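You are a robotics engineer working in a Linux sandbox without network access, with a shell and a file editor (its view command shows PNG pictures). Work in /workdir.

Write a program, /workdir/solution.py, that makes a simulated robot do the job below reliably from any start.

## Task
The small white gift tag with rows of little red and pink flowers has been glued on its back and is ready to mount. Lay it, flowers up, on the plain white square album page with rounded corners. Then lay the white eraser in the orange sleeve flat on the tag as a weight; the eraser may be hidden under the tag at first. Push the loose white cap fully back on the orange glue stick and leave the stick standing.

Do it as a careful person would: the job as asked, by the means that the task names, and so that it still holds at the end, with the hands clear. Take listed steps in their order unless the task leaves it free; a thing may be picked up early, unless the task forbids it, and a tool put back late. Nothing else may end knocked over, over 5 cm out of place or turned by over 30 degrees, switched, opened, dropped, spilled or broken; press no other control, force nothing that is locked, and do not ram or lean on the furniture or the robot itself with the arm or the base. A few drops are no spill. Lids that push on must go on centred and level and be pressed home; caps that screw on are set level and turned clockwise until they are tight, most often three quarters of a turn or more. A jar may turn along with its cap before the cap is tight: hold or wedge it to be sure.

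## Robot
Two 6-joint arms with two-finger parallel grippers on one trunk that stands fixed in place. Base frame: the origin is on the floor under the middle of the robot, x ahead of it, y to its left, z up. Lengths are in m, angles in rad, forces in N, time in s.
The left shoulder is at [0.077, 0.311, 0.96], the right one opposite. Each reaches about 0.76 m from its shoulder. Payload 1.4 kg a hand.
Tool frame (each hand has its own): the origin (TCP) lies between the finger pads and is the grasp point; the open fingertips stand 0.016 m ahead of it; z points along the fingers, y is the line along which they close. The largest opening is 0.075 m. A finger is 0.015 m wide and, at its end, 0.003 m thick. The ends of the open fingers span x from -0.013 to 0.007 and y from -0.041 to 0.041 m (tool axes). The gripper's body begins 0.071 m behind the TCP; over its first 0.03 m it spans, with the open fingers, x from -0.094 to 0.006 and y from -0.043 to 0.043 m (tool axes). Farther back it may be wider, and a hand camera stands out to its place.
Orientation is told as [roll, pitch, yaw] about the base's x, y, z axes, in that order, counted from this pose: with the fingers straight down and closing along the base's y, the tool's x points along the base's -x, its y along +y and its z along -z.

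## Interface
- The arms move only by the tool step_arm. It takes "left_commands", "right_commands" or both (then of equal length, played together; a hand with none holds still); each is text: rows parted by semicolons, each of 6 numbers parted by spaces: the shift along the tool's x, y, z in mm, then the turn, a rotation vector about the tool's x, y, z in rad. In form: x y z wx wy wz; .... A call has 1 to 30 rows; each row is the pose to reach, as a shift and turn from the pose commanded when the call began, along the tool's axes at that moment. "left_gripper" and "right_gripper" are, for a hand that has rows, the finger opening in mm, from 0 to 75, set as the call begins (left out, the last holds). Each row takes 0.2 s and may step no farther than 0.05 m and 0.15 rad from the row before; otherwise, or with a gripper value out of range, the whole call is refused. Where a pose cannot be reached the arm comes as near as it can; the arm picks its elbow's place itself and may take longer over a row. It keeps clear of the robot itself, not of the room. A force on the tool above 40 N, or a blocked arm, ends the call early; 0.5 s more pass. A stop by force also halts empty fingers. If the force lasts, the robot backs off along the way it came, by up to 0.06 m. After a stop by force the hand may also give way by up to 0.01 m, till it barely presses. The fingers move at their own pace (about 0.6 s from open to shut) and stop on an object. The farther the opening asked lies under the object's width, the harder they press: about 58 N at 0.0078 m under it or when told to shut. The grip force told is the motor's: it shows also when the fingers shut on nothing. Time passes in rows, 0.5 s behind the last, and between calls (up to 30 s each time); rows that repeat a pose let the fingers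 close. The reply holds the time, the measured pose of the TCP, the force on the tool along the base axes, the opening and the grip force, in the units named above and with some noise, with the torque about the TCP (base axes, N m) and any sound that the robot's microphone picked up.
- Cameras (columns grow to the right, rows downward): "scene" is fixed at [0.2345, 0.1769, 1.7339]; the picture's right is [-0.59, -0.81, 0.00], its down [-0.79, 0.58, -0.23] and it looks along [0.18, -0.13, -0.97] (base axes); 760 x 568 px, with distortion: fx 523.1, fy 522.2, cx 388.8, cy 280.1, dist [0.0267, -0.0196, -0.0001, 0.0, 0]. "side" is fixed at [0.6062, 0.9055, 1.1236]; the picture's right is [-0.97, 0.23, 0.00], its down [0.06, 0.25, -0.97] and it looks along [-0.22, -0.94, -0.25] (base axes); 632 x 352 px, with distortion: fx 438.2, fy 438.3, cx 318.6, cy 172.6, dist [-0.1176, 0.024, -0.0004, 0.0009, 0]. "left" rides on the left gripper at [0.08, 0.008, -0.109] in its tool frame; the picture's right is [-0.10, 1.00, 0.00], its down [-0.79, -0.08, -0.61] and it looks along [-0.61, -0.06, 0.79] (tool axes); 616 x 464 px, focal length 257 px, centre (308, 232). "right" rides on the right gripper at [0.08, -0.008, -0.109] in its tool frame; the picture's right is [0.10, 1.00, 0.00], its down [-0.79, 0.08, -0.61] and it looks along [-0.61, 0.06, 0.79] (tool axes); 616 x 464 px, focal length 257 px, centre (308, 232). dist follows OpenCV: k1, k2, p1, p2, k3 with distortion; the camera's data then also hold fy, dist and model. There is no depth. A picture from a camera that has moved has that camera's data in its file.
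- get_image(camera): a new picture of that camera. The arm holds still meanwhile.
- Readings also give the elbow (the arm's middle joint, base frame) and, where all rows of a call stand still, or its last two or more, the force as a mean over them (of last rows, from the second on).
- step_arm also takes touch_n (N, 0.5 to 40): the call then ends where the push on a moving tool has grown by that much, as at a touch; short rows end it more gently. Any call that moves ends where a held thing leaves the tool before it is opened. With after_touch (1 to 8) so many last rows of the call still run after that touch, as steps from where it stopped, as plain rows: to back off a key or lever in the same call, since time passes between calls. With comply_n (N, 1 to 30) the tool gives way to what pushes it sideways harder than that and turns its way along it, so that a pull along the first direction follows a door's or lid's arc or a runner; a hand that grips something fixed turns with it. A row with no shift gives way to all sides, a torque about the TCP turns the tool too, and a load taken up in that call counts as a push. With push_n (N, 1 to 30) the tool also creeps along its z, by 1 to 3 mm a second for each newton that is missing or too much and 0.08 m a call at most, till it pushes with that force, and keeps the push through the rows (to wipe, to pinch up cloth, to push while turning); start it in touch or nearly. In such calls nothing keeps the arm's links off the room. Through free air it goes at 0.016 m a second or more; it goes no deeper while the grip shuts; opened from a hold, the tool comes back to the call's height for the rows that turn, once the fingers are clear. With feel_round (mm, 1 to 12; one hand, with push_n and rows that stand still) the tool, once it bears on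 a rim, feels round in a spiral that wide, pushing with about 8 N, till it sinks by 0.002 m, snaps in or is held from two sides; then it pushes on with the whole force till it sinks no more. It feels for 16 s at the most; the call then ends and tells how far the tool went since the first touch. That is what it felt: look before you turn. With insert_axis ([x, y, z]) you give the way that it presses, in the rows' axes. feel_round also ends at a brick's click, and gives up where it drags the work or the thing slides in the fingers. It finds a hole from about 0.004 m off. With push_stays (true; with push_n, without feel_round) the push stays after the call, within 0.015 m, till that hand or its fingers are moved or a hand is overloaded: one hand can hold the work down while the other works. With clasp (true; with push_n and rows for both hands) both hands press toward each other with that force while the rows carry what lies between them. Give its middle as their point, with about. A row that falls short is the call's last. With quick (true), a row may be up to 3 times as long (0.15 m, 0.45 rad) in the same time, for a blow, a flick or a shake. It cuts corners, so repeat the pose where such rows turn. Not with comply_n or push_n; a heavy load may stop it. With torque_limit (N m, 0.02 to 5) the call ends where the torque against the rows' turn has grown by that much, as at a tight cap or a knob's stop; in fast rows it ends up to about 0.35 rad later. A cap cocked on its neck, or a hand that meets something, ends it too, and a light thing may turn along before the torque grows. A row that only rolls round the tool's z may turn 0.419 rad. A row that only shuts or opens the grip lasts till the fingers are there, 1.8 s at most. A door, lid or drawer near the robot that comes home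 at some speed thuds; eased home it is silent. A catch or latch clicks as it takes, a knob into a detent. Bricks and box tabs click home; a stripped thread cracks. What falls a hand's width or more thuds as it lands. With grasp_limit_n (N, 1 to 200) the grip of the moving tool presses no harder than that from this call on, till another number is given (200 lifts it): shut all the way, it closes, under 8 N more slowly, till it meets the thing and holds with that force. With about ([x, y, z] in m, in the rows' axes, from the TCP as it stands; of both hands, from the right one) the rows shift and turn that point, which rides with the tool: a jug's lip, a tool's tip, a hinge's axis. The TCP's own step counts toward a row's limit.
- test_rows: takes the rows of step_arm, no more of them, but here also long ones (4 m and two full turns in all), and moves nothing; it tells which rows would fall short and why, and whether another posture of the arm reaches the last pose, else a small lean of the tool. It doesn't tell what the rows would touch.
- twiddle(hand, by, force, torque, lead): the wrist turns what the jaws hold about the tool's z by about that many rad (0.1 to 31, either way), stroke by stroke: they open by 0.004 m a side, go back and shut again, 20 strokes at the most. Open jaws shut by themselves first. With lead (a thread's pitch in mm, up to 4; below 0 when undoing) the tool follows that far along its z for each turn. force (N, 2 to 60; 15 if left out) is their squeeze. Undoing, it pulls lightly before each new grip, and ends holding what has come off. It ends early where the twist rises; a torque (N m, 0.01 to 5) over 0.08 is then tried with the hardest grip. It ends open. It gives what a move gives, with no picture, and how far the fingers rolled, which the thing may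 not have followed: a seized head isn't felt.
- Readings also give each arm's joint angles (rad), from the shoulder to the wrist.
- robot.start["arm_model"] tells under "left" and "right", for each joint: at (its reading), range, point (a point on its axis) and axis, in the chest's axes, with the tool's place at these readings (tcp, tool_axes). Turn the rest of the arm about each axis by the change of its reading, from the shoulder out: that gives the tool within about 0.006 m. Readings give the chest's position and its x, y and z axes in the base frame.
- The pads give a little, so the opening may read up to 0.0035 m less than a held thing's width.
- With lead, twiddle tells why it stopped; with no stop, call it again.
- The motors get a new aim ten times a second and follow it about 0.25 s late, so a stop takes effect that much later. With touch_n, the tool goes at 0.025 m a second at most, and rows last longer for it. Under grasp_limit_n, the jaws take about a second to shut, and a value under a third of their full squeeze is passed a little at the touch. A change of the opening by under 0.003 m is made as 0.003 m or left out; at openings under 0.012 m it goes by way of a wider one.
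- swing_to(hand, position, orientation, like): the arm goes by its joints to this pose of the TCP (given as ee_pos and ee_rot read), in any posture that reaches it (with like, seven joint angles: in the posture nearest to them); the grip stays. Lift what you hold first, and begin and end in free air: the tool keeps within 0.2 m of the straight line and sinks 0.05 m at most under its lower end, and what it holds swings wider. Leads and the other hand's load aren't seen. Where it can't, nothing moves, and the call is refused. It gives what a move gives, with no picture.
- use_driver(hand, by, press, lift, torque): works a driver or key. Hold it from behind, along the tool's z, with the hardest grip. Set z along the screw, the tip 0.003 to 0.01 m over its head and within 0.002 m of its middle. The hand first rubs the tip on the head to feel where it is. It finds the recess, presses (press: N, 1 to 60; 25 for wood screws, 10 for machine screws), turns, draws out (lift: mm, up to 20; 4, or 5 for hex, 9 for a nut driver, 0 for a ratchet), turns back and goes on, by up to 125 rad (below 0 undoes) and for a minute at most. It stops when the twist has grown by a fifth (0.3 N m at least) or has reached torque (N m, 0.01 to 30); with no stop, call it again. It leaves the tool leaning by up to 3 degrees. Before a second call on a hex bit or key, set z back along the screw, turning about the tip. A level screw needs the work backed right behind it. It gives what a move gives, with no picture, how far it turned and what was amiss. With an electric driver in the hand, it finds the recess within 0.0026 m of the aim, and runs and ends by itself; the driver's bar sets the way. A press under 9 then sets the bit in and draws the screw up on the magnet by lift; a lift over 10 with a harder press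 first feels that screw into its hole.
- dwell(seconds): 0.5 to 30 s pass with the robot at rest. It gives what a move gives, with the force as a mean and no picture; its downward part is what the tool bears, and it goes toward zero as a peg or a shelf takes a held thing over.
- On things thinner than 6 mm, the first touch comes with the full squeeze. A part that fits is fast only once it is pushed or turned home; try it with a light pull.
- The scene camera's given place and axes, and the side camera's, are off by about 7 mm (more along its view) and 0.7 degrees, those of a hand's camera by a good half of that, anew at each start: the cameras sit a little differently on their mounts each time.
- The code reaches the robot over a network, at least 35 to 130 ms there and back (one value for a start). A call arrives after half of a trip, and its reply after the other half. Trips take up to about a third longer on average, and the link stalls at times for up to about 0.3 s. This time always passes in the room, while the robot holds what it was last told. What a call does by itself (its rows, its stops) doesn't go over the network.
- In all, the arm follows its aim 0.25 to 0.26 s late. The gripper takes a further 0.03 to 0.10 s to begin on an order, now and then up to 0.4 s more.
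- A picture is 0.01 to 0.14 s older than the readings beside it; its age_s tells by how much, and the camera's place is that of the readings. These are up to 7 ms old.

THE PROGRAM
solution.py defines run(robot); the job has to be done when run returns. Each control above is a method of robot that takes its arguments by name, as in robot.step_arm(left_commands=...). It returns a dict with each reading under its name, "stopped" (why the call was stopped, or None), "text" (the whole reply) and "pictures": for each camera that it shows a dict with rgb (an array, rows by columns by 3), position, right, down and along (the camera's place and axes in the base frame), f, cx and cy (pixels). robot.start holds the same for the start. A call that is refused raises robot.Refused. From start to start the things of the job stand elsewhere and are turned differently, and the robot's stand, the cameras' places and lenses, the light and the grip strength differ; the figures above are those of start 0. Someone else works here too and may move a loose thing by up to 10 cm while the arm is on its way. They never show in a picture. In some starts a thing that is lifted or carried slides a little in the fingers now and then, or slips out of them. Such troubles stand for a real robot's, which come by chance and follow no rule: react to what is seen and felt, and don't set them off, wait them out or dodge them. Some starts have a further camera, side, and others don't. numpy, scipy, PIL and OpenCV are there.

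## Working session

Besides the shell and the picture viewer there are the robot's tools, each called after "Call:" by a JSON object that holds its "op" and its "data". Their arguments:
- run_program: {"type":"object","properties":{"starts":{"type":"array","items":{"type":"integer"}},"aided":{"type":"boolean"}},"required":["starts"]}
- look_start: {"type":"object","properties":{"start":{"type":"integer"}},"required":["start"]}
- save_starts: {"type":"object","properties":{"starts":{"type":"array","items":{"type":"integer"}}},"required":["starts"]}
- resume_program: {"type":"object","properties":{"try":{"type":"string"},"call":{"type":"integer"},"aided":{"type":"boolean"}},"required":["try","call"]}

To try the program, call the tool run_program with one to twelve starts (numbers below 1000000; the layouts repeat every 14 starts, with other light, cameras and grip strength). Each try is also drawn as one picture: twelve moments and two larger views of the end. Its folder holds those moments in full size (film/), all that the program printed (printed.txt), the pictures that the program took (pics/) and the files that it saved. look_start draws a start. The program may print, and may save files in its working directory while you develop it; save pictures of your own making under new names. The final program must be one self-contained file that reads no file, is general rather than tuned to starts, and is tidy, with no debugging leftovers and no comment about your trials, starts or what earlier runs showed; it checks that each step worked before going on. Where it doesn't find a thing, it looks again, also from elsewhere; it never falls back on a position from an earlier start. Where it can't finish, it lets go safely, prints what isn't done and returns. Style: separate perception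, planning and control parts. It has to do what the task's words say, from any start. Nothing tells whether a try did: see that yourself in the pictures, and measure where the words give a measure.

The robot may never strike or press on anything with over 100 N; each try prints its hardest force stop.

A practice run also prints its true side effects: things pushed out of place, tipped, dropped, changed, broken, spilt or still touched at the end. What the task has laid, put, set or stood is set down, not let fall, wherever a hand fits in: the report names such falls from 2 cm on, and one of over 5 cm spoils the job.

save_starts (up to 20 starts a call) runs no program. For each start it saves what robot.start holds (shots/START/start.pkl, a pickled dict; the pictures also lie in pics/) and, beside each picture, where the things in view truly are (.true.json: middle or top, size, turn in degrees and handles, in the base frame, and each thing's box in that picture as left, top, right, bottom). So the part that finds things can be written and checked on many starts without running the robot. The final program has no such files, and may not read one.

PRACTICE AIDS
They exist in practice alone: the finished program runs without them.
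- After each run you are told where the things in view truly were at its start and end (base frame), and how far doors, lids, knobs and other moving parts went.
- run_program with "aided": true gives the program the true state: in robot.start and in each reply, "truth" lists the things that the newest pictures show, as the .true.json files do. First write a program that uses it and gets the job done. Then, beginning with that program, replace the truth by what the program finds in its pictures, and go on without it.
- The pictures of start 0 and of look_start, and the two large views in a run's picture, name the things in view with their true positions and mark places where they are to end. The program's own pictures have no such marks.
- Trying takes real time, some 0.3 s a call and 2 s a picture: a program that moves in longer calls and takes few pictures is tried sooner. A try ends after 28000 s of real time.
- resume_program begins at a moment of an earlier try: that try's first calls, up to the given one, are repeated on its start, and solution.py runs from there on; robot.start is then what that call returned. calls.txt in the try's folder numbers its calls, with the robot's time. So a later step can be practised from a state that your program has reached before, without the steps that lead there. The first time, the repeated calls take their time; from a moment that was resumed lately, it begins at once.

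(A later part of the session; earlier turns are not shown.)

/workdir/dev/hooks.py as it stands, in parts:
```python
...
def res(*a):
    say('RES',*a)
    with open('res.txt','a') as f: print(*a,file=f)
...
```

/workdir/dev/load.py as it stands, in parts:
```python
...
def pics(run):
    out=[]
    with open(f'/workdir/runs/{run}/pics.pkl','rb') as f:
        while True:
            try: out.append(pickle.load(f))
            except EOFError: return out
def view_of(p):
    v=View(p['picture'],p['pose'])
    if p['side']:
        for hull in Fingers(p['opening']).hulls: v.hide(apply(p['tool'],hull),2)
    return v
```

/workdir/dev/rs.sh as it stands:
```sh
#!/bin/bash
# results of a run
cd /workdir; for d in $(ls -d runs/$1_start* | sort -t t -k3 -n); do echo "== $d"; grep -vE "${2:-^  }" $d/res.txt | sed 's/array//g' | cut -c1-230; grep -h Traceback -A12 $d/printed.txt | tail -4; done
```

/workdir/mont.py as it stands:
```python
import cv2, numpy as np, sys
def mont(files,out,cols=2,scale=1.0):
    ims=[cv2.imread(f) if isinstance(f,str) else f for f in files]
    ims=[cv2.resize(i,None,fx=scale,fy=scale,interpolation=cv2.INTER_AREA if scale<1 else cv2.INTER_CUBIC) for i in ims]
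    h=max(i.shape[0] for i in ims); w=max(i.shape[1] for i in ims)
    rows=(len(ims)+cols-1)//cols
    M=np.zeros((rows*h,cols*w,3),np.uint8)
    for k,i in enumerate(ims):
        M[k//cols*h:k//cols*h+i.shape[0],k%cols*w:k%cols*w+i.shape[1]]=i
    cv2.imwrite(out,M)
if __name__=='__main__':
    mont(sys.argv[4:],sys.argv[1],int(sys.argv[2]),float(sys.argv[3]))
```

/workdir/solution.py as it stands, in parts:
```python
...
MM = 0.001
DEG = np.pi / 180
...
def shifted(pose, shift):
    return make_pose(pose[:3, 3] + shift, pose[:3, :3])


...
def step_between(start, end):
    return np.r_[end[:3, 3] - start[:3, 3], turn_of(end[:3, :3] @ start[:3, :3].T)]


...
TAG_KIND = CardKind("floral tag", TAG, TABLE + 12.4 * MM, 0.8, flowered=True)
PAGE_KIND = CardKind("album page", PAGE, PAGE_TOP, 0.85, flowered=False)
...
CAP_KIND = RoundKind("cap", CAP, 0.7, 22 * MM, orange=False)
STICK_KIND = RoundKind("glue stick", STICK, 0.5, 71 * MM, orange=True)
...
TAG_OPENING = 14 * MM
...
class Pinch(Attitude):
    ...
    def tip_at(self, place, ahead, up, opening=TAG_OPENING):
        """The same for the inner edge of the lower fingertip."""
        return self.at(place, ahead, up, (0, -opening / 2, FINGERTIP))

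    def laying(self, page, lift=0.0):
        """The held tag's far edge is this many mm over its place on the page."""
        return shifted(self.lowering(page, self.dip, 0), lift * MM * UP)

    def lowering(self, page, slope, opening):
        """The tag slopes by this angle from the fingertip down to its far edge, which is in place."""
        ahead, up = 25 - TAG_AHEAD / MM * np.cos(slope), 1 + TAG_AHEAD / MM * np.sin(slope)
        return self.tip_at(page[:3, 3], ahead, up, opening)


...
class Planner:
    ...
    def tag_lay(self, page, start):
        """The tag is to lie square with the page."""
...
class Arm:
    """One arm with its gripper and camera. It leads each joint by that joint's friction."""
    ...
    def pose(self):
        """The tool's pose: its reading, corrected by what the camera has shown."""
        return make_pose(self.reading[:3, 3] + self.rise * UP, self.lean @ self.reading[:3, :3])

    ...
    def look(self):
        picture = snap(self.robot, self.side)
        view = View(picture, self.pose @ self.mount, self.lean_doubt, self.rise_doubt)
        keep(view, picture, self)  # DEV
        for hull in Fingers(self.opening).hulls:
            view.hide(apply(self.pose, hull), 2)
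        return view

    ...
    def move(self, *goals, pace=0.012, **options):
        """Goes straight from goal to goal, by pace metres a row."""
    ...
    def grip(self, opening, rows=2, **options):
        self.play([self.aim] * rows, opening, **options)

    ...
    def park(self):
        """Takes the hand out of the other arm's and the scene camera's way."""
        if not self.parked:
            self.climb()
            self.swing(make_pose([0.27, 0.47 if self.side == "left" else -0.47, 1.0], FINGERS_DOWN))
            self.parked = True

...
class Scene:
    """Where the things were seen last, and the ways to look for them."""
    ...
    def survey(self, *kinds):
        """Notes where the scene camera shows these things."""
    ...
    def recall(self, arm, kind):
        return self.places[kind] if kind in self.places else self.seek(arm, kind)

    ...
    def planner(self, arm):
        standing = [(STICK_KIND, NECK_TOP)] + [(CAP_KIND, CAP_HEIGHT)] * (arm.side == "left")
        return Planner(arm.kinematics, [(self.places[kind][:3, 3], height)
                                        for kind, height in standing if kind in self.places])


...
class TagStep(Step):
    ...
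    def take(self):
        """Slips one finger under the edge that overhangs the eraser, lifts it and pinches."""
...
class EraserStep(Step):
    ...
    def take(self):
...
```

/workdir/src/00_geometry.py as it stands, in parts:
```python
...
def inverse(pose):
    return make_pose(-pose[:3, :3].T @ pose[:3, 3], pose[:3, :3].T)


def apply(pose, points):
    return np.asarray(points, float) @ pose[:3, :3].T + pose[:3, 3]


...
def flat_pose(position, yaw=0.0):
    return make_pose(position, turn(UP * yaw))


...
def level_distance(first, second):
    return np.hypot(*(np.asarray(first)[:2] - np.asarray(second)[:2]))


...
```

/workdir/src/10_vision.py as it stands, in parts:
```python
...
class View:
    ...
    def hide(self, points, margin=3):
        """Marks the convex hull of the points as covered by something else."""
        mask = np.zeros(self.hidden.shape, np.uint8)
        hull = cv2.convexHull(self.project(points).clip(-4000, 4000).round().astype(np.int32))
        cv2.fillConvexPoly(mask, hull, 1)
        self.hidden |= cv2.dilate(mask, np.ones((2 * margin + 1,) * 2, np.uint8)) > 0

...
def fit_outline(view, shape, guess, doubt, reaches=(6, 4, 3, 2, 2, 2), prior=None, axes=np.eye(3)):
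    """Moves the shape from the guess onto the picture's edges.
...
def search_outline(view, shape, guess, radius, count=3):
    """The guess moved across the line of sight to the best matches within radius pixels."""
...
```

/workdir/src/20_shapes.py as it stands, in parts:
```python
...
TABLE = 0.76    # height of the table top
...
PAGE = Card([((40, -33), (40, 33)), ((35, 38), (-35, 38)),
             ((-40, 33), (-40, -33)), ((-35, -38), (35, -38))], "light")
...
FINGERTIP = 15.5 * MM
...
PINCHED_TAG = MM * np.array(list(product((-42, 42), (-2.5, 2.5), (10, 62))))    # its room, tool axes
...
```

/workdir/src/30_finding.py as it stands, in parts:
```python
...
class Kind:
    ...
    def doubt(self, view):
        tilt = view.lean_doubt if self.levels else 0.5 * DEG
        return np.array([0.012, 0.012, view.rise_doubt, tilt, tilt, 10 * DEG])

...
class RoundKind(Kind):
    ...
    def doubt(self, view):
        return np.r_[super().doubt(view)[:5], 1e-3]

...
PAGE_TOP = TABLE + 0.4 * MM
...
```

View /workdir/v/a.png

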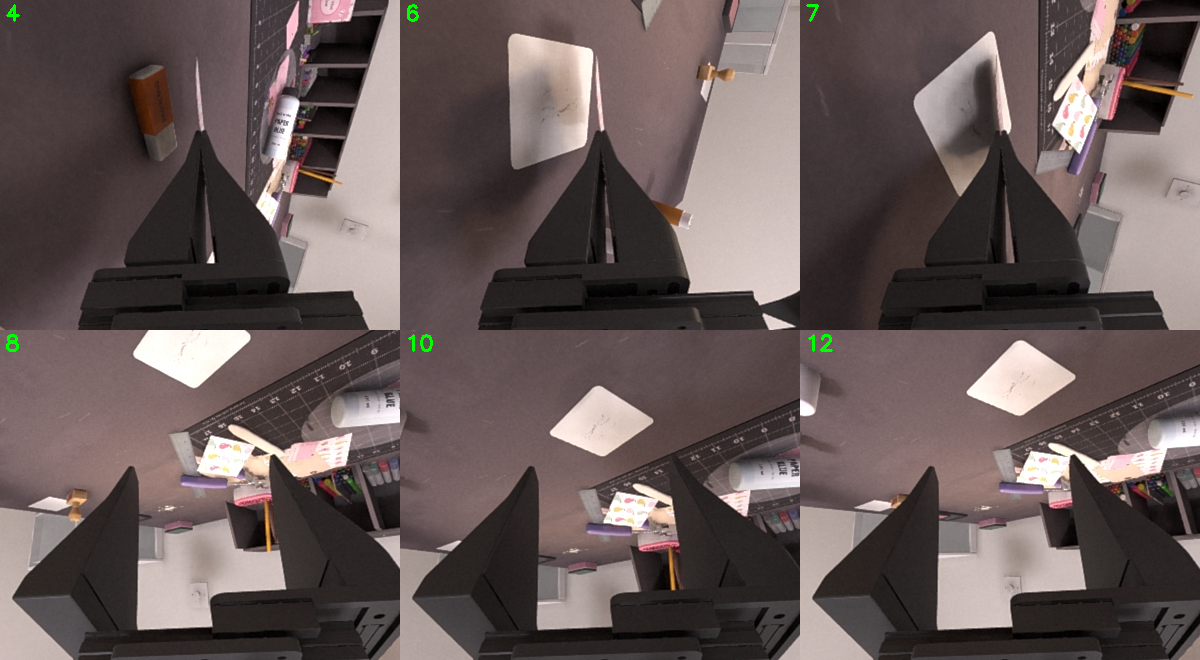

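```bash
cd /workdir; cat dev/common.py; sed -n 1,30p dev/e17.py; cat runs/031_start4/printed.txt | head; python3 - <<'E'
import sys; sys.path.insert(0,'dev')
from load import *
P=pics('031_start4')
for k in (0,3,4,6,7,8):
    print(k,{n:(t['centre'],t['yaw'],t['tilt'],t.get('size')) for n,t in P[k]['truth'].items() if n in('floral tag','album page')})
print(P[7]['truth']['floral tag'])
E
```

```text
def find(A,shape,guess,radius=50,doubt=np.r_[[.015]*3,[4*DEG]*3]):
    v=A.look()
    f=max((fit_outline(v,shape,g,doubt) for g in search_outline(v,shape,guess,radius)),key=lambda f:f.support)
    say('  fit sup %.2f vis %.2f'%(f.support,f.visible),'d',step_between(guess,f.pose)[:3]/MM,step_between(guess,f.pose)[3:]/DEG)
    return f
def tip_pose(tip,R,opening,s=0):
    return make_pose(tip-R@[0,-opening/2,FINGERTIP-s],R)
def go(A,P):
    q,e=A.joints_for(P); say('swing miss %.4f'%e,'margin %.2f'%A.kinematics.margin(q)); A.swing(q); A.grip(None,1)
def res(*a):
    say('RES',*a)
    with open('res.txt','a') as f: print(*a,file=f)
def layout(T):
    X=[(.501,-.004),(.464,-.014),(.594,.105),(.531,.076),(.586,-.077),(.452,.008),(.531,-.038),(.446,.028),(.571,.095),(.499,.016),(.482,-.049),(.523,.034),(.674,-.007),(.559,.062)]
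    return int(np.argmin([level_distance(x,T['album page']['centre']) for x in X]))
def pick_tag(L,tag):
    W=14*MM; DIP=31*DEG
    L.grip(W,1)
    go(L,make_pose(tag[:3,3]+[-.05,0,.08],hand_axes(0,45*DEG,90*DEG)))
    tag=L.level_by(find(L,TAG,tag).pose,.7724)
    def at(x,z,w=W): return tip_pose(apply(tag,[x*MM,0,0])*[1,1,0]+(TABLE+z*MM)*UP,hand_axes(yaw_of(tag),DIP,90*DEG),w)
    L.move(at(-40,25),hold=1); tag=L.level_by(find(L,TAG,tag,20).pose,.7724)
    L.settle(at(-34,4.5),(1.5*MM,1*MM)); tag=L.level_by(find(L,TAG,tag,20).pose,.7724)
    L.settle(at(-34,4.5),(1.5*MM,1*MM))
    L.move(at(-15,4.5),pace=.004)
    L.move(at(-15,10),pace=.003)
    L.move(shifted(L.pose,8*MM*UP),pace=.003,opening=0,hold=2,grasp_limit_n=10)
    L.move(shifted(L.pose,25*MM*UP),pace=.006,hold=1)
    return tag
ROUND=np.r_[[.015]*3,4*DEG,4*DEG,1e-3]; UPR=np.r_[[.01]*3,.4*DEG,.4*DEG,1e-3]
def cyl(pose,r,h): return apply(pose,[r*heading(a)+z*UP for a in np.arange(16)*np.pi/8 for z in (0,h)])
def fit(v,shape,guess,radius,doubt):
    return max((fit_outline(v,shape,g,doubt,prior=guess) for g in search_outline(v,shape,guess,radius)),key=lambda f:f.support)
def drive(A,qs,**o): A.play([A.kinematics.forward(q) for q in qs],**o)
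def run(robot):
    R=Arm(robot,'right'); K=R.kinematics
    p=np.array([.57,-.4,.87]); b=bearing(p-K.base); A=turn(-b*UP)
    go(R,make_pose(p,hand_axes(b,72*DEG,0))); a=K.solve(R.aim,R.joints)[0]
    def test(name,rows,n=14,**o):
        Q=[];P=[]
        for k in range(n):
            drive(R,[a+np.array(r)*1e-3 for r in rows(k)],**o); Q.append((R.joints-a)*1e3); P.append(A@(R.pose[:3,3]-p)/MM)
        Q=np.array(Q);P=np.array(P)
        res(name,'q mean',Q.mean(0).round(0),'sd',Q.std(0).round(1),'p sd',P.std(0).round(2)); res('      elbow',Q[:,2].round(0))
    e=np.eye(6); z=np.zeros(6)
    test('tiny',lambda k:[e[0]*.05*(k%2)])
    test('base 1',lambda k:[e[0]*1*(k%2)])
    test('base 4 and back',lambda k:[e[0]*4,z])
    test('base 20 and back',lambda k:[e[0]*20,z])
    test('base 20 and back, hold',lambda k:[e[0]*20,z,z,z])
    test('base 20 and back, small last',lambda k:[e[0]*20,e[0]*1,e[0]*.2,z])
    test('roll 50 and back',lambda k:[e[5]*50,z])
    test('base 20 touch',lambda k:[e[0]*20,z],touch_n=30)
Not done: laying the tag on the page, because the floral tag is no longer in its place.
Not done: laying the eraser on the tag, because the tag is not on the page.
0 {'floral tag': ([0.499, 0.21, 0.772], -90.0, 0, [0.068, 0.05, 0.0]), 'album page': ([0.586, -0.077, 0.76], -80.0, 0, [0.08, 0.076, 0.0])}
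3 {'floral tag': ([0.499, 0.21, 0.772], -90.0, 0, [0.068, 0.05, 0.0]), 'album page': ([0.586, -0.077, 0.76], -80.0, 0, [0.08, 0.076, 0.0])}
4 {'floral tag': ([0.501, 0.211, 0.801], -90.0, 30, [0.068, 0.05, 0.0]), 'album page': ([0.586, -0.077, 0.76], -80.0, 0, [0.08, 0.076, 0.0])}
6 {'floral tag': ([0.579, -0.078, 0.796], -149.0, 31, [0.068, 0.05, 0.0]), 'album page': ([0.586, -0.077, 0.76], -80.0, 0, [0.08, 0.076, 0.0])}
7 {'floral tag': ([0.589, -0.078, 0.777], -90.0, 31, [0.068, 0.05, 0.0]), 'album page': ([0.586, -0.077, 0.76], -80.0, 0, [0.08, 0.076, 0.0])}
8 {'floral tag': ([0.588, -0.078, 0.76], -92.0, 0, [0.068, 0.05, 0.0]), 'album page': ([0.586, -0.077, 0.761], -80.0, 0, [0.08, 0.076, 0.0])}
{'name': 'floral tag', 'centre': [0.589, -0.078, 0.777], 'size': [0.068, 0.05, 0.0], 'yaw': -90.0, 'tilt': 31, 'foot_top_z': [0.764, 0.791]}
```

```bash
cd /workdir; cat > dev/x1.py <<'E'
LIFT=-4
def tr(arm,label):
    arm.look(); t=_LAST.get('floral tag'); p=_LAST.get('album page')
    res(label,'p',(arm.pose[:3,3]/MM).round(1),'lag',(step_between(arm.reading,arm.aim)[:3]/MM).round(1),t and (t['centre'],t['tilt'],t['foot_top_z']),p and (p['centre'],p['tilt'],p['foot_top_z']))
def lay(self):
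    scene, arm = self.scene, self.arm
    scene.survey(PAGE_KIND)
    page = scene.recall(arm, PAGE_KIND)
    pinch = scene.planner(arm).tag_lay(page, arm.pose)
    arm.move(shifted(pinch.laying(page, 25), -0.02 * pinch.ahead), hold=1)
    page = self.page(0.04)
    pinch = scene.planner(arm).tag_lay(page, arm.pose)
    arm.move(pinch.laying(page, 9), pace=0.006, hold=1)
    page = self.page(0.015)
    arm.move(pinch.laying(page,LIFT),pace=.005,hold=1); tr(arm,'down')
    arm.load, self.yaw = None, pinch.yaw + self.twist
    arm.grip(8 * MM, 3); tr(arm,'open')
    arm.move(pinch.lowering(page, 14 * DEG, TAG_OPENING), pace=0.003, opening=TAG_OPENING); tr(arm,'lowered')
    arm.move(pinch.tip_at(page[:3, 3], -38, 11),pace=0.003); tr(arm,'out')
    arm.move(pinch.tip_at(page[:3, 3], -46, 40)); tr(arm,'end')
def run(robot):
    scene, left, right = Scene(robot), Arm(robot, "left"), Arm(robot, "right")
    right.park()
    s=TagStep(scene,left); scene.survey(TAG_KIND, PAGE_KIND, STICK_KIND, CAP_KIND)
    s.take(); lay(s)
E
cat > mk.sh <<'E'
#!/bin/bash
# usage: mk.sh [experiment.py]   development build with logging hooks
cd /workdir; cat src/[0-9]*.py dev/hooks.py $1 > solution.py; python3 -m py_compile solution.py
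E
./mk.sh dev/x1.py
```

```text
(no output)
```

Call:
{"op": "run_program", "data": {"starts": [4,2,8,9], "aided": true}}

```text
start 4: the program ran to its end; ended at 38 s after 34 calls; force stops 0; side effects: none; picture: runs/032_start4/film.png
truly, at the start (base frame, m): floral tag middle [0.499, 0.21, 0.772], turned -90.0 degrees; album page middle [0.586, -0.077, 0.76], turned -80.0 degrees; eraser middle [0.5, 0.21, 0.766], turned -90.0 degrees; glue stick middle [0.453, -0.326, 0.803], turned -100.0 degrees; glue core middle [0.453, -0.326, 0.823], slid to -0.0 (shut 0.0, open 0.012); glue stick cap middle [0.44, -0.2, 0.777], turned -90.0 degrees; glue stick knob middle [0.453, -0.326, 0.764], turned to -0.0 degrees (shut 0.0, open 720.0); plain gift tag middle [0.683, 0.415, 0.76], turned 121.0 degrees
truly, at the end (base frame, m): floral tag middle [0.592, -0.078, 0.761], turned -92.0 degrees; album page middle [0.591, -0.08, 0.76], turned -80.0 degrees; eraser middle [0.499, 0.21, 0.766], turned -90.0 degrees; glue stick middle [0.453, -0.326, 0.803], turned -100.0 degrees; glue stick cap middle [0.44, -0.2, 0.777], turned -90.0 degrees; pear card middle [0.775, -0.168, 0.776], turned 23.0 degrees; bone folder middle [0.786, -0.111, 0.765], turned -174.0 degrees; glue core middle [0.453, -0.326, 0.823], slid to -0.0 (shut 0.0, open 0.012); glue stick knob middle [0.453, -0.326, 0.764], turned to -0.0 degrees (shut 0.0, open 720.0); offcut card middle [0.779, -0.221, 0.76], turned 19.0 degrees; glue bottle middle [0.801, 0.064, 0.782], turned 146.0 degrees; sewing clip middle [0.767, 0.102, 0.765], turned 4.0 degrees; clip jaw middle [0.769, 0.102, 0.768], turned to 2.0 degrees (shut 0.0, open 32.0); booklet cover middle [0.814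, 0.092, 0.764], turned to -0.0 degrees (shut 0.0, open 178.0); booklet middle [0.814, 0.093, 0.763], turned -78.0 degrees; punch pliers middle [0.863, -0.197, 0.775], turned 22.0 degrees
truly, parts that move: glue core slides from 0 (shut) to 12 (open) mm: -0 at the start, -0 to -0 on the way, -0 at the end; glue stick knob turns from 0 (shut) to 720 (open) degrees: -0 at the start, -0 to -0 on the way, -0 at the end; clip jaw turns from 0 (shut) to 32 (open) degrees: 2 at the start, 2 to 2 on the way, 2 at the end; tag end turns from 0 (shut) to 80 (open) degrees: 0 at the start, 0 to 0 on the way, 0 at the end; tin lid turns from 0 (shut) to 115 (open) degrees: -0 at the start, -0 to -0 on the way, -0 at the end; booklet cover turns from 0 (shut) to 178 (open) degrees: -0 at the start, -0 to -0 on the way, -0 at the end; tag end turns from 0 (shut) to 80 (open) degrees: 0 at the start, 0 to 0 on the way, 0 at the end; tag end turns from 0 (shut) to 80 (open) degrees: -0 at the start, -0 to -0 on the way, -0 at the end

start 2: the program ran to its end; ended at 31 s after 31 calls; force stops 0; side effects: none; picture: runs/032_start2/film.png
truly, at the start (base frame, m): floral tag middle [0.499, 0.26, 0.772], turned -90.0 degrees; album page middle [0.594, 0.105, 0.76], turned 44.0 degrees; eraser middle [0.5, 0.26, 0.766], turned -90.0 degrees; glue stick middle [0.596, -0.162, 0.803], turned -56.0 degrees; glue stick cap middle [0.44, -0.15, 0.777], turned -90.0 degrees; glue core middle [0.596, -0.162, 0.823], slid to -0.0 (shut 0.0, open 0.012); glue stick knob middle [0.596, -0.162, 0.764], turned to -0.0 degrees (shut 0.0, open 720.0)
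truly, at the end (base frame, m): floral tag middle [0.594, 0.104, 0.761], turned -134.0 degrees; album page middle [0.596, 0.103, 0.76], turned 44.0 degrees; eraser middle [0.499, 0.26, 0.766], turned -90.0 degrees; glue stick middle [0.596, -0.162, 0.803], turned -56.0 degrees; clip jaw middle [0.769, 0.152, 0.768], turned to 2.0 degrees (shut 0.0, open 32.0); glue bottle middle [0.801, 0.114, 0.782], turned 146.0 degrees; booklet middle [0.814, 0.143, 0.763], turned -78.0 degrees; booklet cover middle [0.814, 0.142, 0.764], turned to -0.0 degrees (shut 0.0, open 178.0); floral-backed gift tag middle [0.83, 0.166, 0.765], turned -177.0 degrees; tag end middle [0.83, 0.191, 0.766], turned to -0.0 degrees (shut 0.0, open 80.0); cutting mat middle [0.85, 0.1, 0.761], turned -90.0 degrees; glue core middle [0.596, -0.162, 0.823], slid to -0.0 (shut 0.0, open 0.012); clip jaw middle [0.859, 0.133, 0.768], turned to 2.1 degrees (shut 0.0, open 32.0); glue stick knob middle [0.596, -0.162, 0.764], turned to -0.0 degrees (shut 0.0, open 720.0); bone folder middle [0.786, -0.061, 0.765], turned -174.0 degrees; glue stick cap middle [0.44, -0.15, 0.777], turned -90.0 degrees
truly, parts that move: glue core slides from 0 (shut) to 12 (open) mm: -0 at the start, -0 to -0 on the way, -0 at the end; glue stick knob turns from 0 (shut) to 720 (open) degrees: -0 at the start, -0 to -0 on the way, -0 at the end; clip jaw turns from 0 (shut) to 32 (open) degrees: 2 at the start, 2 to 2 on the way, 2 at the end; tag end turns from 0 (shut) to 80 (open) degrees: 0 at the start, 0 to 0 on the way, 0 at the end; tin lid turns from 0 (shut) to 115 (open) degrees: -0 at the start, -0 to -0 on the way, -0 at the end; booklet cover turns from 0 (shut) to 178 (open) degrees: -0 at the start,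 -0 to -0 on the way, -0 at the end; tag end turns from 0 (shut) to 80 (open) degrees: -0 at the start, -0 to -0 on the way, -0 at the end; tag end turns from 0 (shut) to 80 (open) degrees: 0 at the start, 0 to 0 on the way, 0 at the end

start 8: the program ran to its end; ended at 33 s after 32 calls; force stops 0; side effects: none; picture: runs/032_start8/film.png
truly, at the start (base frame, m): floral tag middle [0.549, 0.21, 0.772], turned -90.0 degrees; album page middle [0.571, 0.095, 0.76], turned 118.0 degrees; eraser middle [0.55, 0.21, 0.766], turned -90.0 degrees; glue stick middle [0.464, -0.254, 0.803], turned 128.0 degrees; glue core middle [0.464, -0.254, 0.823], slid to -0.0 (shut 0.0, open 0.012); glue stick knob middle [0.464, -0.254, 0.764], turned to -0.0 degrees (shut 0.0, open 720.0); glue stick cap middle [0.49, -0.2, 0.777], turned -90.0 degrees
truly, at the end (base frame, m): floral tag middle [0.579, 0.098, 0.761], turned -65.0 degrees; album page middle [0.574, 0.097, 0.76], turned 118.0 degrees; eraser middle [0.55, 0.21, 0.766], turned -90.0 degrees; glue stick middle [0.464, -0.254, 0.803], turned 128.0 degrees; glue stick cap middle [0.49, -0.2, 0.777], turned -90.0 degrees; sewing clip middle [0.817, 0.102, 0.765], turned 4.0 degrees; clip jaw middle [0.819, 0.102, 0.768], turned to 2.0 degrees (shut 0.0, open 32.0); glue bottle middle [0.851, 0.064, 0.782], turned 146.0 degrees; glue core middle [0.464, -0.254, 0.823], slid to -0.0 (shut 0.0, open 0.012); glue stick knob middle [0.464, -0.254, 0.764], turned to -0.0 degrees (shut 0.0, open 720.0); booklet middle [0.864, 0.093, 0.763], turned -78.0 degrees; booklet cover middle [0.864, 0.092, 0.764], turned to -0.0 degrees (shut 0.0, open 178.0); floral-backed gift tag middle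 [0.88, 0.116, 0.765], turned -177.0 degrees; tag end middle [0.88, 0.141, 0.766], turned to -0.0 degrees (shut 0.0, open 80.0); bone folder middle [0.836, -0.111, 0.765], turned -174.0 degrees; cutting mat middle [0.9, 0.05, 0.761], turned -90.0 degrees
truly, parts that move: glue core slides from 0 (shut) to 12 (open) mm: -0 at the start, -0 to -0 on the way, -0 at the end; glue stick knob turns from 0 (shut) to 720 (open) degrees: -0 at the start, -0 to -0 on the way, -0 at the end; clip jaw turns from 0 (shut) to 32 (open) degrees: 2 at the start, 2 to 2 on the way, 2 at the end; tag end turns from 0 (shut) to 80 (open) degrees: 0 at the start, 0 to 0 on the way, 0 at the end; tin lid turns from 0 (shut) to 115 (open) degrees: -0 at the start, -0 to -0 on the way, -0 at the end; booklet cover turns from 0 (shut) to 178 (open) degrees: -0 at the start, -0 to -0 on the way, -0 at the end; tag end turns from 0 (shut) to 80 (open) degrees: -0 at the start, -0 to -0 on the way, -0 at the end; tag end turns from 0 (shut) to 80 (open) degrees: -0 at the start, -0 to -0 on the way, -0 at the end

start 9: the program ran to its end; ended at 33 s after 33 calls; force stops 0; side effects: none; picture: runs/032_start9/film.png
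truly, at the start (base frame, m): floral tag middle [0.449, 0.26, 0.772], turned -90.0 degrees; album page middle [0.499, 0.016, 0.76], turned 67.0 degrees; eraser middle [0.45, 0.26, 0.766], turned -90.0 degrees; glue stick middle [0.445, -0.126, 0.803], turned -148.0 degrees; glue core middle [0.445, -0.126, 0.823], slid to -0.0 (shut 0.0, open 0.012); glue stick cap middle [0.39, -0.15, 0.777], turned -90.0 degrees; glue stick knob middle [0.445, -0.126, 0.764], turned to -0.0 degrees (shut 0.0, open 720.0); plain gift tag middle [0.633, 0.465, 0.76], turned 121.0 degrees; tag end middle [0.656, 0.479, 0.76], turned to 0.0 degrees (shut 0.0, open 80.0)
truly, at the end (base frame, m): floral tag middle [0.502, 0.012, 0.761], turned -114.0 degrees; album page middle [0.503, 0.015, 0.76], turned 67.0 degrees; eraser middle [0.45, 0.26, 0.766], turned -90.0 degrees; glue stick middle [0.445, -0.126, 0.803], turned -148.0 degrees; glue core middle [0.445, -0.126, 0.823], slid to -0.0 (shut 0.0, open 0.012); glue stick knob middle [0.445, -0.126, 0.764], turned to -0.0 degrees (shut 0.0, open 720.0); glue stick cap middle [0.39, -0.15, 0.777], turned -90.0 degrees; sewing clip middle [0.717, 0.152, 0.765], turned 4.0 degrees; clip jaw middle [0.719, 0.152, 0.768], turned to 2.0 degrees (shut 0.0, open 32.0); glue bottle middle [0.751, 0.114, 0.782], turned 146.0 degrees; bone folder middle [0.736, -0.061, 0.765], turned -174.0 degrees; pear card middle [0.725, -0.118, 0.776], turned 23.0 degrees; booklet cover middle [0.764, 0.142, 0.764], turned to -0.0 degrees (shut 0.0, open 178.0); booklet middle [0.764, 0.143, 0.763], turned -78.0 degrees; offcut card middle [0.729, -0.171, 0.76], turned 19.0 degrees; floral-backed gift tag middle [0.78, 0.166, 0.765], turned -177.0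 degrees
truly, parts that move: glue core slides from 0 (shut) to 12 (open) mm: -0 at the start, -0 to -0 on the way, -0 at the end; glue stick knob turns from 0 (shut) to 720 (open) degrees: -0 at the start, -0 to -0 on the way, -0 at the end; tag end turns from 0 (shut) to 80 (open) degrees: 0 at the start, 0 to 0 on the way, 0 at the end; clip jaw turns from 0 (shut) to 32 (open) degrees: 2 at the start, 2 to 2 on the way, 2 at the end; tag end turns from 0 (shut) to 80 (open) degrees: 0 at the start, 0 to 0 on the way, 0 at the end; tin lid turns from 0 (shut) to 115 (open) degrees: -0 at the start, -0 to -0 on the way, -0 at the end; booklet cover turns from 0 (shut) to 178 (open) degrees: -0 at the start, -0 to -0 on the way, -0 at the end; tag end turns from 0 (shut) to 80 (open) degrees: -0 at the start, -0 to -0 on the way, -0 at the end
```

```bash
cd /workdir; dev/rs.sh 032 XXX
```

```text
== runs/032_start2
down p [581.4 119.9 789.1] lag [-1.1 -1.6 -7. ] ([0.598, 0.103, 0.773], 30, [0.76, 0.786]) ([0.596, 0.103, 0.76], 0, [0.76, 0.76])
open p [581.7 120.4 789.5] lag [-1.4 -2.1 -7.4] ([0.597, 0.103, 0.772], 26, [0.76, 0.783]) ([0.596, 0.103, 0.76], 0, [0.76, 0.76])
lowered p [578.9 120.8 784.9] lag [-3.9 -0.4 -8.8] ([0.596, 0.104, 0.768], 16, [0.76, 0.775]) ([0.596, 0.103, 0.76], 0, [0.76, 0.76])
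out p [564.1 135.4 783.9] lag [0.8 0.6 7.1] ([0.594, 0.104, 0.761], 0, [0.76, 0.761]) ([0.596, 0.103, 0.76], 0, [0.76, 0.76])
end p [559.  140.4 815.6] lag [-1.1  1.6  2.3] ([0.594, 0.104, 0.761], 0, [0.76, 0.761]) ([0.596, 0.103, 0.76], 0, [0.76, 0.76])
== runs/032_start4
down p [572.9 -79.3 792.6] lag [ -1.6   4.8 -15.2] ([0.594, -0.08, 0.773], 29, [0.76, 0.785]) ([0.591, -0.08, 0.76], 0, [0.76, 0.76])
open p [572.1 -78.3 788.5] lag [ -0.8   3.8 -11.1] ([0.593, -0.08, 0.769], 19, [0.76, 0.777]) ([0.591, -0.08, 0.76], 0, [0.76, 0.76])
lowered p [570.  -76.9 784.7] lag [ 2.5 -1.7  8.9] ([0.592, -0.079, 0.765], 10, [0.76, 0.769]) ([0.591, -0.08, 0.76], 0, [0.76, 0.76])
out p [548.6 -75.9 783.7] lag [ 0.3 -3.2 10.3] ([0.592, -0.078, 0.761], 0, [0.76, 0.761]) ([0.591, -0.08, 0.76], 0, [0.76, 0.76])
end p [541.6 -76.8 814.1] lag [-1.7 -0.9  7.8] ([0.592, -0.078, 0.761], 0, [0.76, 0.761]) ([0.591, -0.08, 0.76], 0, [0.76, 0.76])
== runs/032_start8
down p [555.6  75.1 792. ] lag [ -2.2   7.  -14.4] ([0.579, 0.096, 0.772], 27, [0.76, 0.783]) ([0.574, 0.097, 0.76], 0, [0.76, 0.76])
open p [553.4  76.9 784.2] lag [ 0.   5.2 -6.6] ([0.578, 0.097, 0.766], 13, [0.76, 0.772]) ([0.574, 0.097, 0.76], 0, [0.76, 0.76])
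lowered p [554.5  77.  785.4] lag [ 4.  -1.6  8.8] ([0.579, 0.098, 0.765], 9, [0.76, 0.769]) ([0.574, 0.097, 0.76], 0, [0.76, 0.76])
out p [535.7  66.8 783.6] lag [-0.6 -1.3  8.4] ([0.579, 0.098, 0.761], 0, [0.76, 0.761]) ([0.574, 0.097, 0.76], 0, [0.76, 0.76])
end p [528.6  64.2 812.9] lag [-0.9 -2.1  7.9] ([0.579, 0.098, 0.761], 0, [0.76, 0.761]) ([0.574, 0.097, 0.76], 0, [0.76, 0.76])
== runs/032_start9
down p [480.7  22.8 789.9] lag [-0.2  1.7 -6.6] ([0.505, 0.011, 0.773], 30, [0.76, 0.786]) ([0.502, 0.015, 0.76], 0, [0.76, 0.76])
open p [480.8  22.1 790.3] lag [-0.3  2.4 -7. ] ([0.504, 0.011, 0.771], 26, [0.76, 0.783]) ([0.503, 0.015, 0.76], 0, [0.76, 0.76])
lowered p [477.9  24.4 783.2] lag [-2.4  2.1 -5.4] ([0.502, 0.012, 0.766], 13, [0.76, 0.772]) ([0.503, 0.015, 0.76], 0, [0.76, 0.76])
out p [457.1  34.1 783.3] lag [ 0.4 -2.4  6.5] ([0.502, 0.012, 0.761], 0, [0.76, 0.761]) ([0.503, 0.015, 0.76], 0, [0.76, 0.76])
end p [450.5  35.4 812.8] lag [-1.4  0.4  4.1] ([0.502, 0.012, 0.761], 0, [0.76, 0.761]) ([0.503, 0.015, 0.76], 0, [0.76, 0.76])
```

```bash
cd /workdir; cat > solution.py <<'E'
def run(robot):
    def show(label):
        r=robot.get_image(camera="left")
        print(label,r["left_ee_pos"],[(t["name"],t["centre"],t["tilt"],t["foot_top_z"]) for t in r["truth"] if t["name"] in("floral tag","album page")])
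    show("start")
    robot.dwell(seconds=0.5); show("later")
E
```

```text
(no output)
```

Call:
{"op": "resume_program", "data": {"try": "031_start4", "call": 24, "aided": true}}

```text
start 4: the program crashed; ended at 31 s after 1 calls; force stops 0; side effects: tag floral is still touched; picture: runs/033_start4/film.png
truly, at the start (base frame, m): floral tag middle [0.499, 0.21, 0.772], turned -90.0 degrees; album page middle [0.586, -0.077, 0.76], turned -80.0 degrees; eraser middle [0.5, 0.21, 0.766], turned -90.0 degrees; glue stick middle [0.453, -0.326, 0.803], turned -100.0 degrees; glue core middle [0.453, -0.326, 0.823], slid to -0.0 (shut 0.0, open 0.012); glue stick cap middle [0.44, -0.2, 0.777], turned -90.0 degrees; glue stick knob middle [0.453, -0.326, 0.764], turned to -0.0 degrees (shut 0.0, open 720.0); plain gift tag middle [0.683, 0.415, 0.76], turned 121.0 degrees
truly, at the end (base frame, m): floral tag middle [0.589, -0.079, 0.771], turned -91.0 degrees; album page middle [0.586, -0.077, 0.76], turned -80.0 degrees; eraser middle [0.5, 0.21, 0.766], turned -90.0 degrees; glue stick middle [0.453, -0.326, 0.803], turned -100.0 degrees; glue stick cap middle [0.44, -0.2, 0.777], turned -90.0 degrees; bone folder middle [0.786, -0.111, 0.765], turned -174.0 degrees; pear card middle [0.775, -0.168, 0.776], turned 23.0 degrees; offcut card middle [0.779, -0.221, 0.76], turned 19.0 degrees; glue bottle middle [0.801, 0.064, 0.782], turned 146.0 degrees; glue stick knob middle [0.453, -0.326, 0.764], turned to -0.0 degrees (shut 0.0, open 720.0); glue core middle [0.453, -0.326, 0.823], slid to -0.0 (shut 0.0, open 0.012); sewing clip middle [0.767, 0.102, 0.765], turned 4.0 degrees; clip jaw middle [0.769, 0.102, 0.768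], turned to 2.0 degrees (shut 0.0, open 32.0); booklet cover middle [0.814, 0.092, 0.764], turned to -0.0 degrees (shut 0.0, open 178.0); booklet middle [0.814, 0.093, 0.763], turned -78.0 degrees; punch pliers middle [0.863, -0.197, 0.775], turned 22.0 degrees
truly, parts that move: glue core slides from 0 (shut) to 12 (open) mm: -0 at the start, -0 to -0 on the way, -0 at the end; glue stick knob turns from 0 (shut) to 720 (open) degrees: -0 at the start, -0 to -0 on the way, -0 at the end; clip jaw turns from 0 (shut) to 32 (open) degrees: 2 at the start, 2 to 2 on the way, 2 at the end; tag end turns from 0 (shut) to 80 (open) degrees: 0 at the start, 0 to 0 on the way, 0 at the end; tin lid turns from 0 (shut) to 115 (open) degrees: -0 at the start, -0 to -0 on the way, -0 at the end; booklet cover turns from 0 (shut) to 178 (open) degrees: -0 at the start, -0 to -0 on the way, -0 at the end; tag end turns from 0 (shut) to 80 (open) degrees: 0 at the start, 0 to 0 on the way, 0 at the end; tag end turns from 0 (shut) to 80 (open) degrees: -0 at the start, -0 to -0 on the way, -0 at the end
Traceback (most recent call last):
  File "solution.py", line 5, in run
    show("start")
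    ~~~~^^^^^^^^^
  File "solution.py", line 4, in show
    print(label,r["left_ee_pos"],[(t["name"],t["centre"],t["tilt"],t["foot_top_z"]) for t in r["truth"] if t["name"] in("floral tag","album page")])
                ~^^^^^^^^^^^^^^^
KeyError: 'left_ee_pos'
```

Call:
{"op": "resume_program", "data": {"try": "031_start4", "call": 25, "aided": true}}

```text
start 4: the program crashed; ended at 33 s after 1 calls; force stops 0; side effects: none; picture: runs/034_start4/film.png
truly, at the start (base frame, m): floral tag middle [0.499, 0.21, 0.772], turned -90.0 degrees; album page middle [0.586, -0.077, 0.76], turned -80.0 degrees; eraser middle [0.5, 0.21, 0.766], turned -90.0 degrees; glue stick middle [0.453, -0.326, 0.803], turned -100.0 degrees; glue core middle [0.453, -0.326, 0.823], slid to -0.0 (shut 0.0, open 0.012); glue stick cap middle [0.44, -0.2, 0.777], turned -90.0 degrees; glue stick knob middle [0.453, -0.326, 0.764], turned to -0.0 degrees (shut 0.0, open 720.0); plain gift tag middle [0.683, 0.415, 0.76], turned 121.0 degrees
truly, at the end (base frame, m): floral tag middle [0.588, -0.078, 0.76], turned -92.0 degrees; album page middle [0.586, -0.077, 0.761], turned -80.0 degrees; eraser middle [0.5, 0.21, 0.766], turned -90.0 degrees; glue stick middle [0.453, -0.326, 0.803], turned -100.0 degrees; glue stick cap middle [0.44, -0.2, 0.777], turned -90.0 degrees; bone folder middle [0.786, -0.111, 0.765], turned -174.0 degrees; pear card middle [0.775, -0.168, 0.776], turned 23.0 degrees; glue stick knob middle [0.453, -0.326, 0.764], turned to -0.0 degrees (shut 0.0, open 720.0); glue core middle [0.453, -0.326, 0.823], slid to -0.0 (shut 0.0, open 0.012); offcut card middle [0.779, -0.221, 0.76], turned 19.0 degrees; glue bottle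 middle [0.801, 0.064, 0.782], turned 146.0 degrees; sewing clip middle [0.767, 0.102, 0.765], turned 4.0 degrees; clip jaw middle [0.769, 0.102, 0.768], turned to 2.0 degrees (shut 0.0, open 32.0); booklet cover middle [0.814, 0.092, 0.764], turned to -0.0 degrees (shut 0.0, open 178.0); booklet middle [0.814, 0.093, 0.763], turned -78.0 degrees; punch pliers middle [0.863, -0.197, 0.775], turned 22.0 degrees
truly, parts that move: glue core slides from 0 (shut) to 12 (open) mm: -0 at the start, -0 to -0 on the way, -0 at the end; glue stick knob turns from 0 (shut) to 720 (open) degrees: -0 at the start, -0 to -0 on the way, -0 at the end; clip jaw turns from 0 (shut) to 32 (open) degrees: 2 at the start, 2 to 2 on the way, 2 at the end; booklet cover turns from 0 (shut) to 178 (open) degrees: -0 at the start, -0 to -0 on the way, -0 at the end
Traceback (most recent call last):
  File "solution.py", line 5, in run
    show("start")
    ~~~~^^^^^^^^^
  File "solution.py", line 4, in show
    print(label,r["left_ee_pos"],[(t["name"],t["centre"],t["tilt"],t["foot_top_z"]) for t in r["truth"] if t["name"] in("floral tag","album page")])
                ~^^^^^^^^^^^^^^^
KeyError: 'left_ee_pos'
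```

```bash
cd /workdir; cat > dev/x2.py <<'E'
from load import *
for s in (2,4,8,9):
    P=pics(f'{sys.argv[1]}_start{s}')
    for k in range(len(P)-7,len(P)):
        p=P[k]
        if not p['side']: continue
        v=view_of(p); v.lean_doubt=1.5*DEG; v.rise_doubt=5*MM
        t=p['truth']['album page']; g=flat_pose([*t['centre'][:2],PAGE_TOP],t['yaw']*DEG)
        if k<len(P)-2: v.hide(apply(p['tool'],PINCHED_TAG),2)
        fits=[fit_outline(v,PAGE,x,PAGE_KIND.doubt(v),prior=g) for x in [g]+search_outline(v,PAGE,g,25,2)]
        f=max(fits,key=lambda f:f.quality)
        tool=g@inverse(f.pose)@p['tool']
        tip=lambda T: apply(T,[0,-p['opening']/2,FINGERTIP])
        tg=p['truth'].get('floral tag')
        print(s,k,'q %.2f vis %.2f'%(f.quality,f.visible),'believed tip z %.1f'%((tip(p['tool'])[2]-TABLE)/MM),'seen %.1f'%((tip(tool)[2]-TABLE)/MM),'dip %.1f'%(np.arcsin(-tool[2,2])/DEG),'roll %.1f'%(np.arcsin(tool[2,0])/DEG),'tip to tag centre %.1f'%(level_distance(tip(tool),tg['centre'])/MM),tg['tilt'],tg['foot_top_z'])
E
python3 dev/x2.py 032
```

```text
2 6 q 0.99 vis 0.72 believed tip z 47.8 seen 47.3 dip 30.9 roll 0.2 tip to tag centre 15.0 31 [0.786, 0.812]
2 7 q 0.97 vis 0.47 believed tip z 28.3 seen 28.1 dip 31.3 roll -0.1 tip to tag centre 14.2 32 [0.766, 0.793]
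2 8 q 0.96 vis 0.67 believed tip z 21.2 seen 20.4 dip 30.2 roll 0.6 tip to tag centre 14.5 30 [0.76, 0.786]
2 9 q 0.97 vis 0.61 believed tip z 18.2 seen 17.7 dip 30.4 roll 0.5 tip to tag centre 16.3 26 [0.76, 0.783]
2 10 q 0.94 vis 0.61 believed tip z 10.9 seen 9.7 dip 30.8 roll 0.1 tip to tag centre 18.2 16 [0.76, 0.775]
2 11 q 0.96 vis 0.79 believed tip z 9.8 seen 9.5 dip 31.8 roll -0.1 tip to tag centre 37.8 0 [0.76, 0.761]
2 12 q 0.98 vis 0.89 believed tip z 41.6 seen 41.4 dip 31.2 roll 0.2 tip to tag centre 44.9 0 [0.76, 0.761]
4 6 q 0.95 vis 0.87 believed tip z 48.4 seen 46.4 dip 31.8 roll 0.2 tip to tag centre 14.8 32 [0.784, 0.811]
4 7 q 0.98 vis 0.60 believed tip z 29.9 seen 25.8 dip 30.9 roll -0.6 tip to tag centre 15.0 31 [0.764, 0.791]
4 8 q 0.98 vis 0.74 believed tip z 24.7 seen 20.5 dip 30.5 roll -0.2 tip to tag centre 15.2 29 [0.76, 0.785]
4 9 q 0.97 vis 0.63 believed tip z 17.1 seen 13.3 dip 31.0 roll -0.1 tip to tag centre 17.3 19 [0.76, 0.777]
4 10 q 0.97 vis 0.59 believed tip z 10.6 seen 5.6 dip 31.5 roll 0.2 tip to tag centre 19.6 10 [0.76, 0.769]
4 11 q 0.98 vis 0.72 believed tip z 9.6 seen 4.5 dip 31.8 roll -0.1 tip to tag centre 39.1 0 [0.76, 0.761]
4 12 q 0.99 vis 0.88 believed tip z 40.1 seen 34.3 dip 31.2 roll -0.7 tip to tag centre 45.9 0 [0.76, 0.761]
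8 6 q 0.98 vis 0.71 believed tip z 46.7 seen 36.3 dip 31.5 roll 0.1 tip to tag centre 15.2 32 [0.774, 0.8]
8 7 q 0.97 vis 0.57 believed tip z 28.5 seen 25.9 dip 30.9 roll 0.3 tip to tag centre 17.4 30 [0.762, 0.788]
8 8 q 0.97 vis 0.72 believed tip z 24.2 seen 20.9 dip 29.0 roll 0.2 tip to tag centre 16.8 27 [0.76, 0.783]
8 9 q 0.94 vis 0.60 believed tip z 12.9 seen 9.9 dip 29.5 roll 1.3 tip to tag centre 20.1 13 [0.76, 0.772]
8 10 q 0.97 vis 0.58 believed tip z 11.5 seen 6.0 dip 29.1 roll 1.0 tip to tag centre 20.0 9 [0.76, 0.769]
8 11 q 0.97 vis 0.74 believed tip z 9.6 seen 3.4 dip 29.8 roll 0.7 tip to tag centre 39.7 0 [0.76, 0.761]
8 12 q 0.98 vis 0.86 believed tip z 38.9 seen 32.4 dip 29.8 roll 0.7 tip to tag centre 47.6 0 [0.76, 0.761]
9 6 q 0.96 vis 0.73 believed tip z 48.4 seen 44.6 dip 30.9 roll 0.0 tip to tag centre 15.9 31 [0.782, 0.808]
9 7 q 0.97 vis 0.53 believed tip z 30.3 seen 30.5 dip 31.1 roll -0.1 tip to tag centre 17.2 31 [0.768, 0.795]
9 8 q 0.96 vis 0.68 believed tip z 22.1 seen 22.0 dip 30.3 roll 0.3 tip to tag centre 16.8 30 [0.76, 0.786]
9 9 q 0.98 vis 0.63 believed tip z 19.1 seen 19.1 dip 30.3 roll 0.2 tip to tag centre 17.5 26 [0.76, 0.783]
9 10 q 0.93 vis 0.63 believed tip z 9.3 seen 12.2 dip 32.1 roll -0.4 tip to tag centre 23.1 13 [0.76, 0.772]
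9 11 q 0.97 vis 0.76 believed tip z 9.3 seen 8.7 dip 31.7 roll 0.3 tip to tag centre 43.4 0 [0.76, 0.761]
9 12 q 0.98 vis 0.87 believed tip z 38.9 seen 38.2 dip 30.9 roll 0.2 tip to tag centre 49.4 0 [0.76, 0.761]
```

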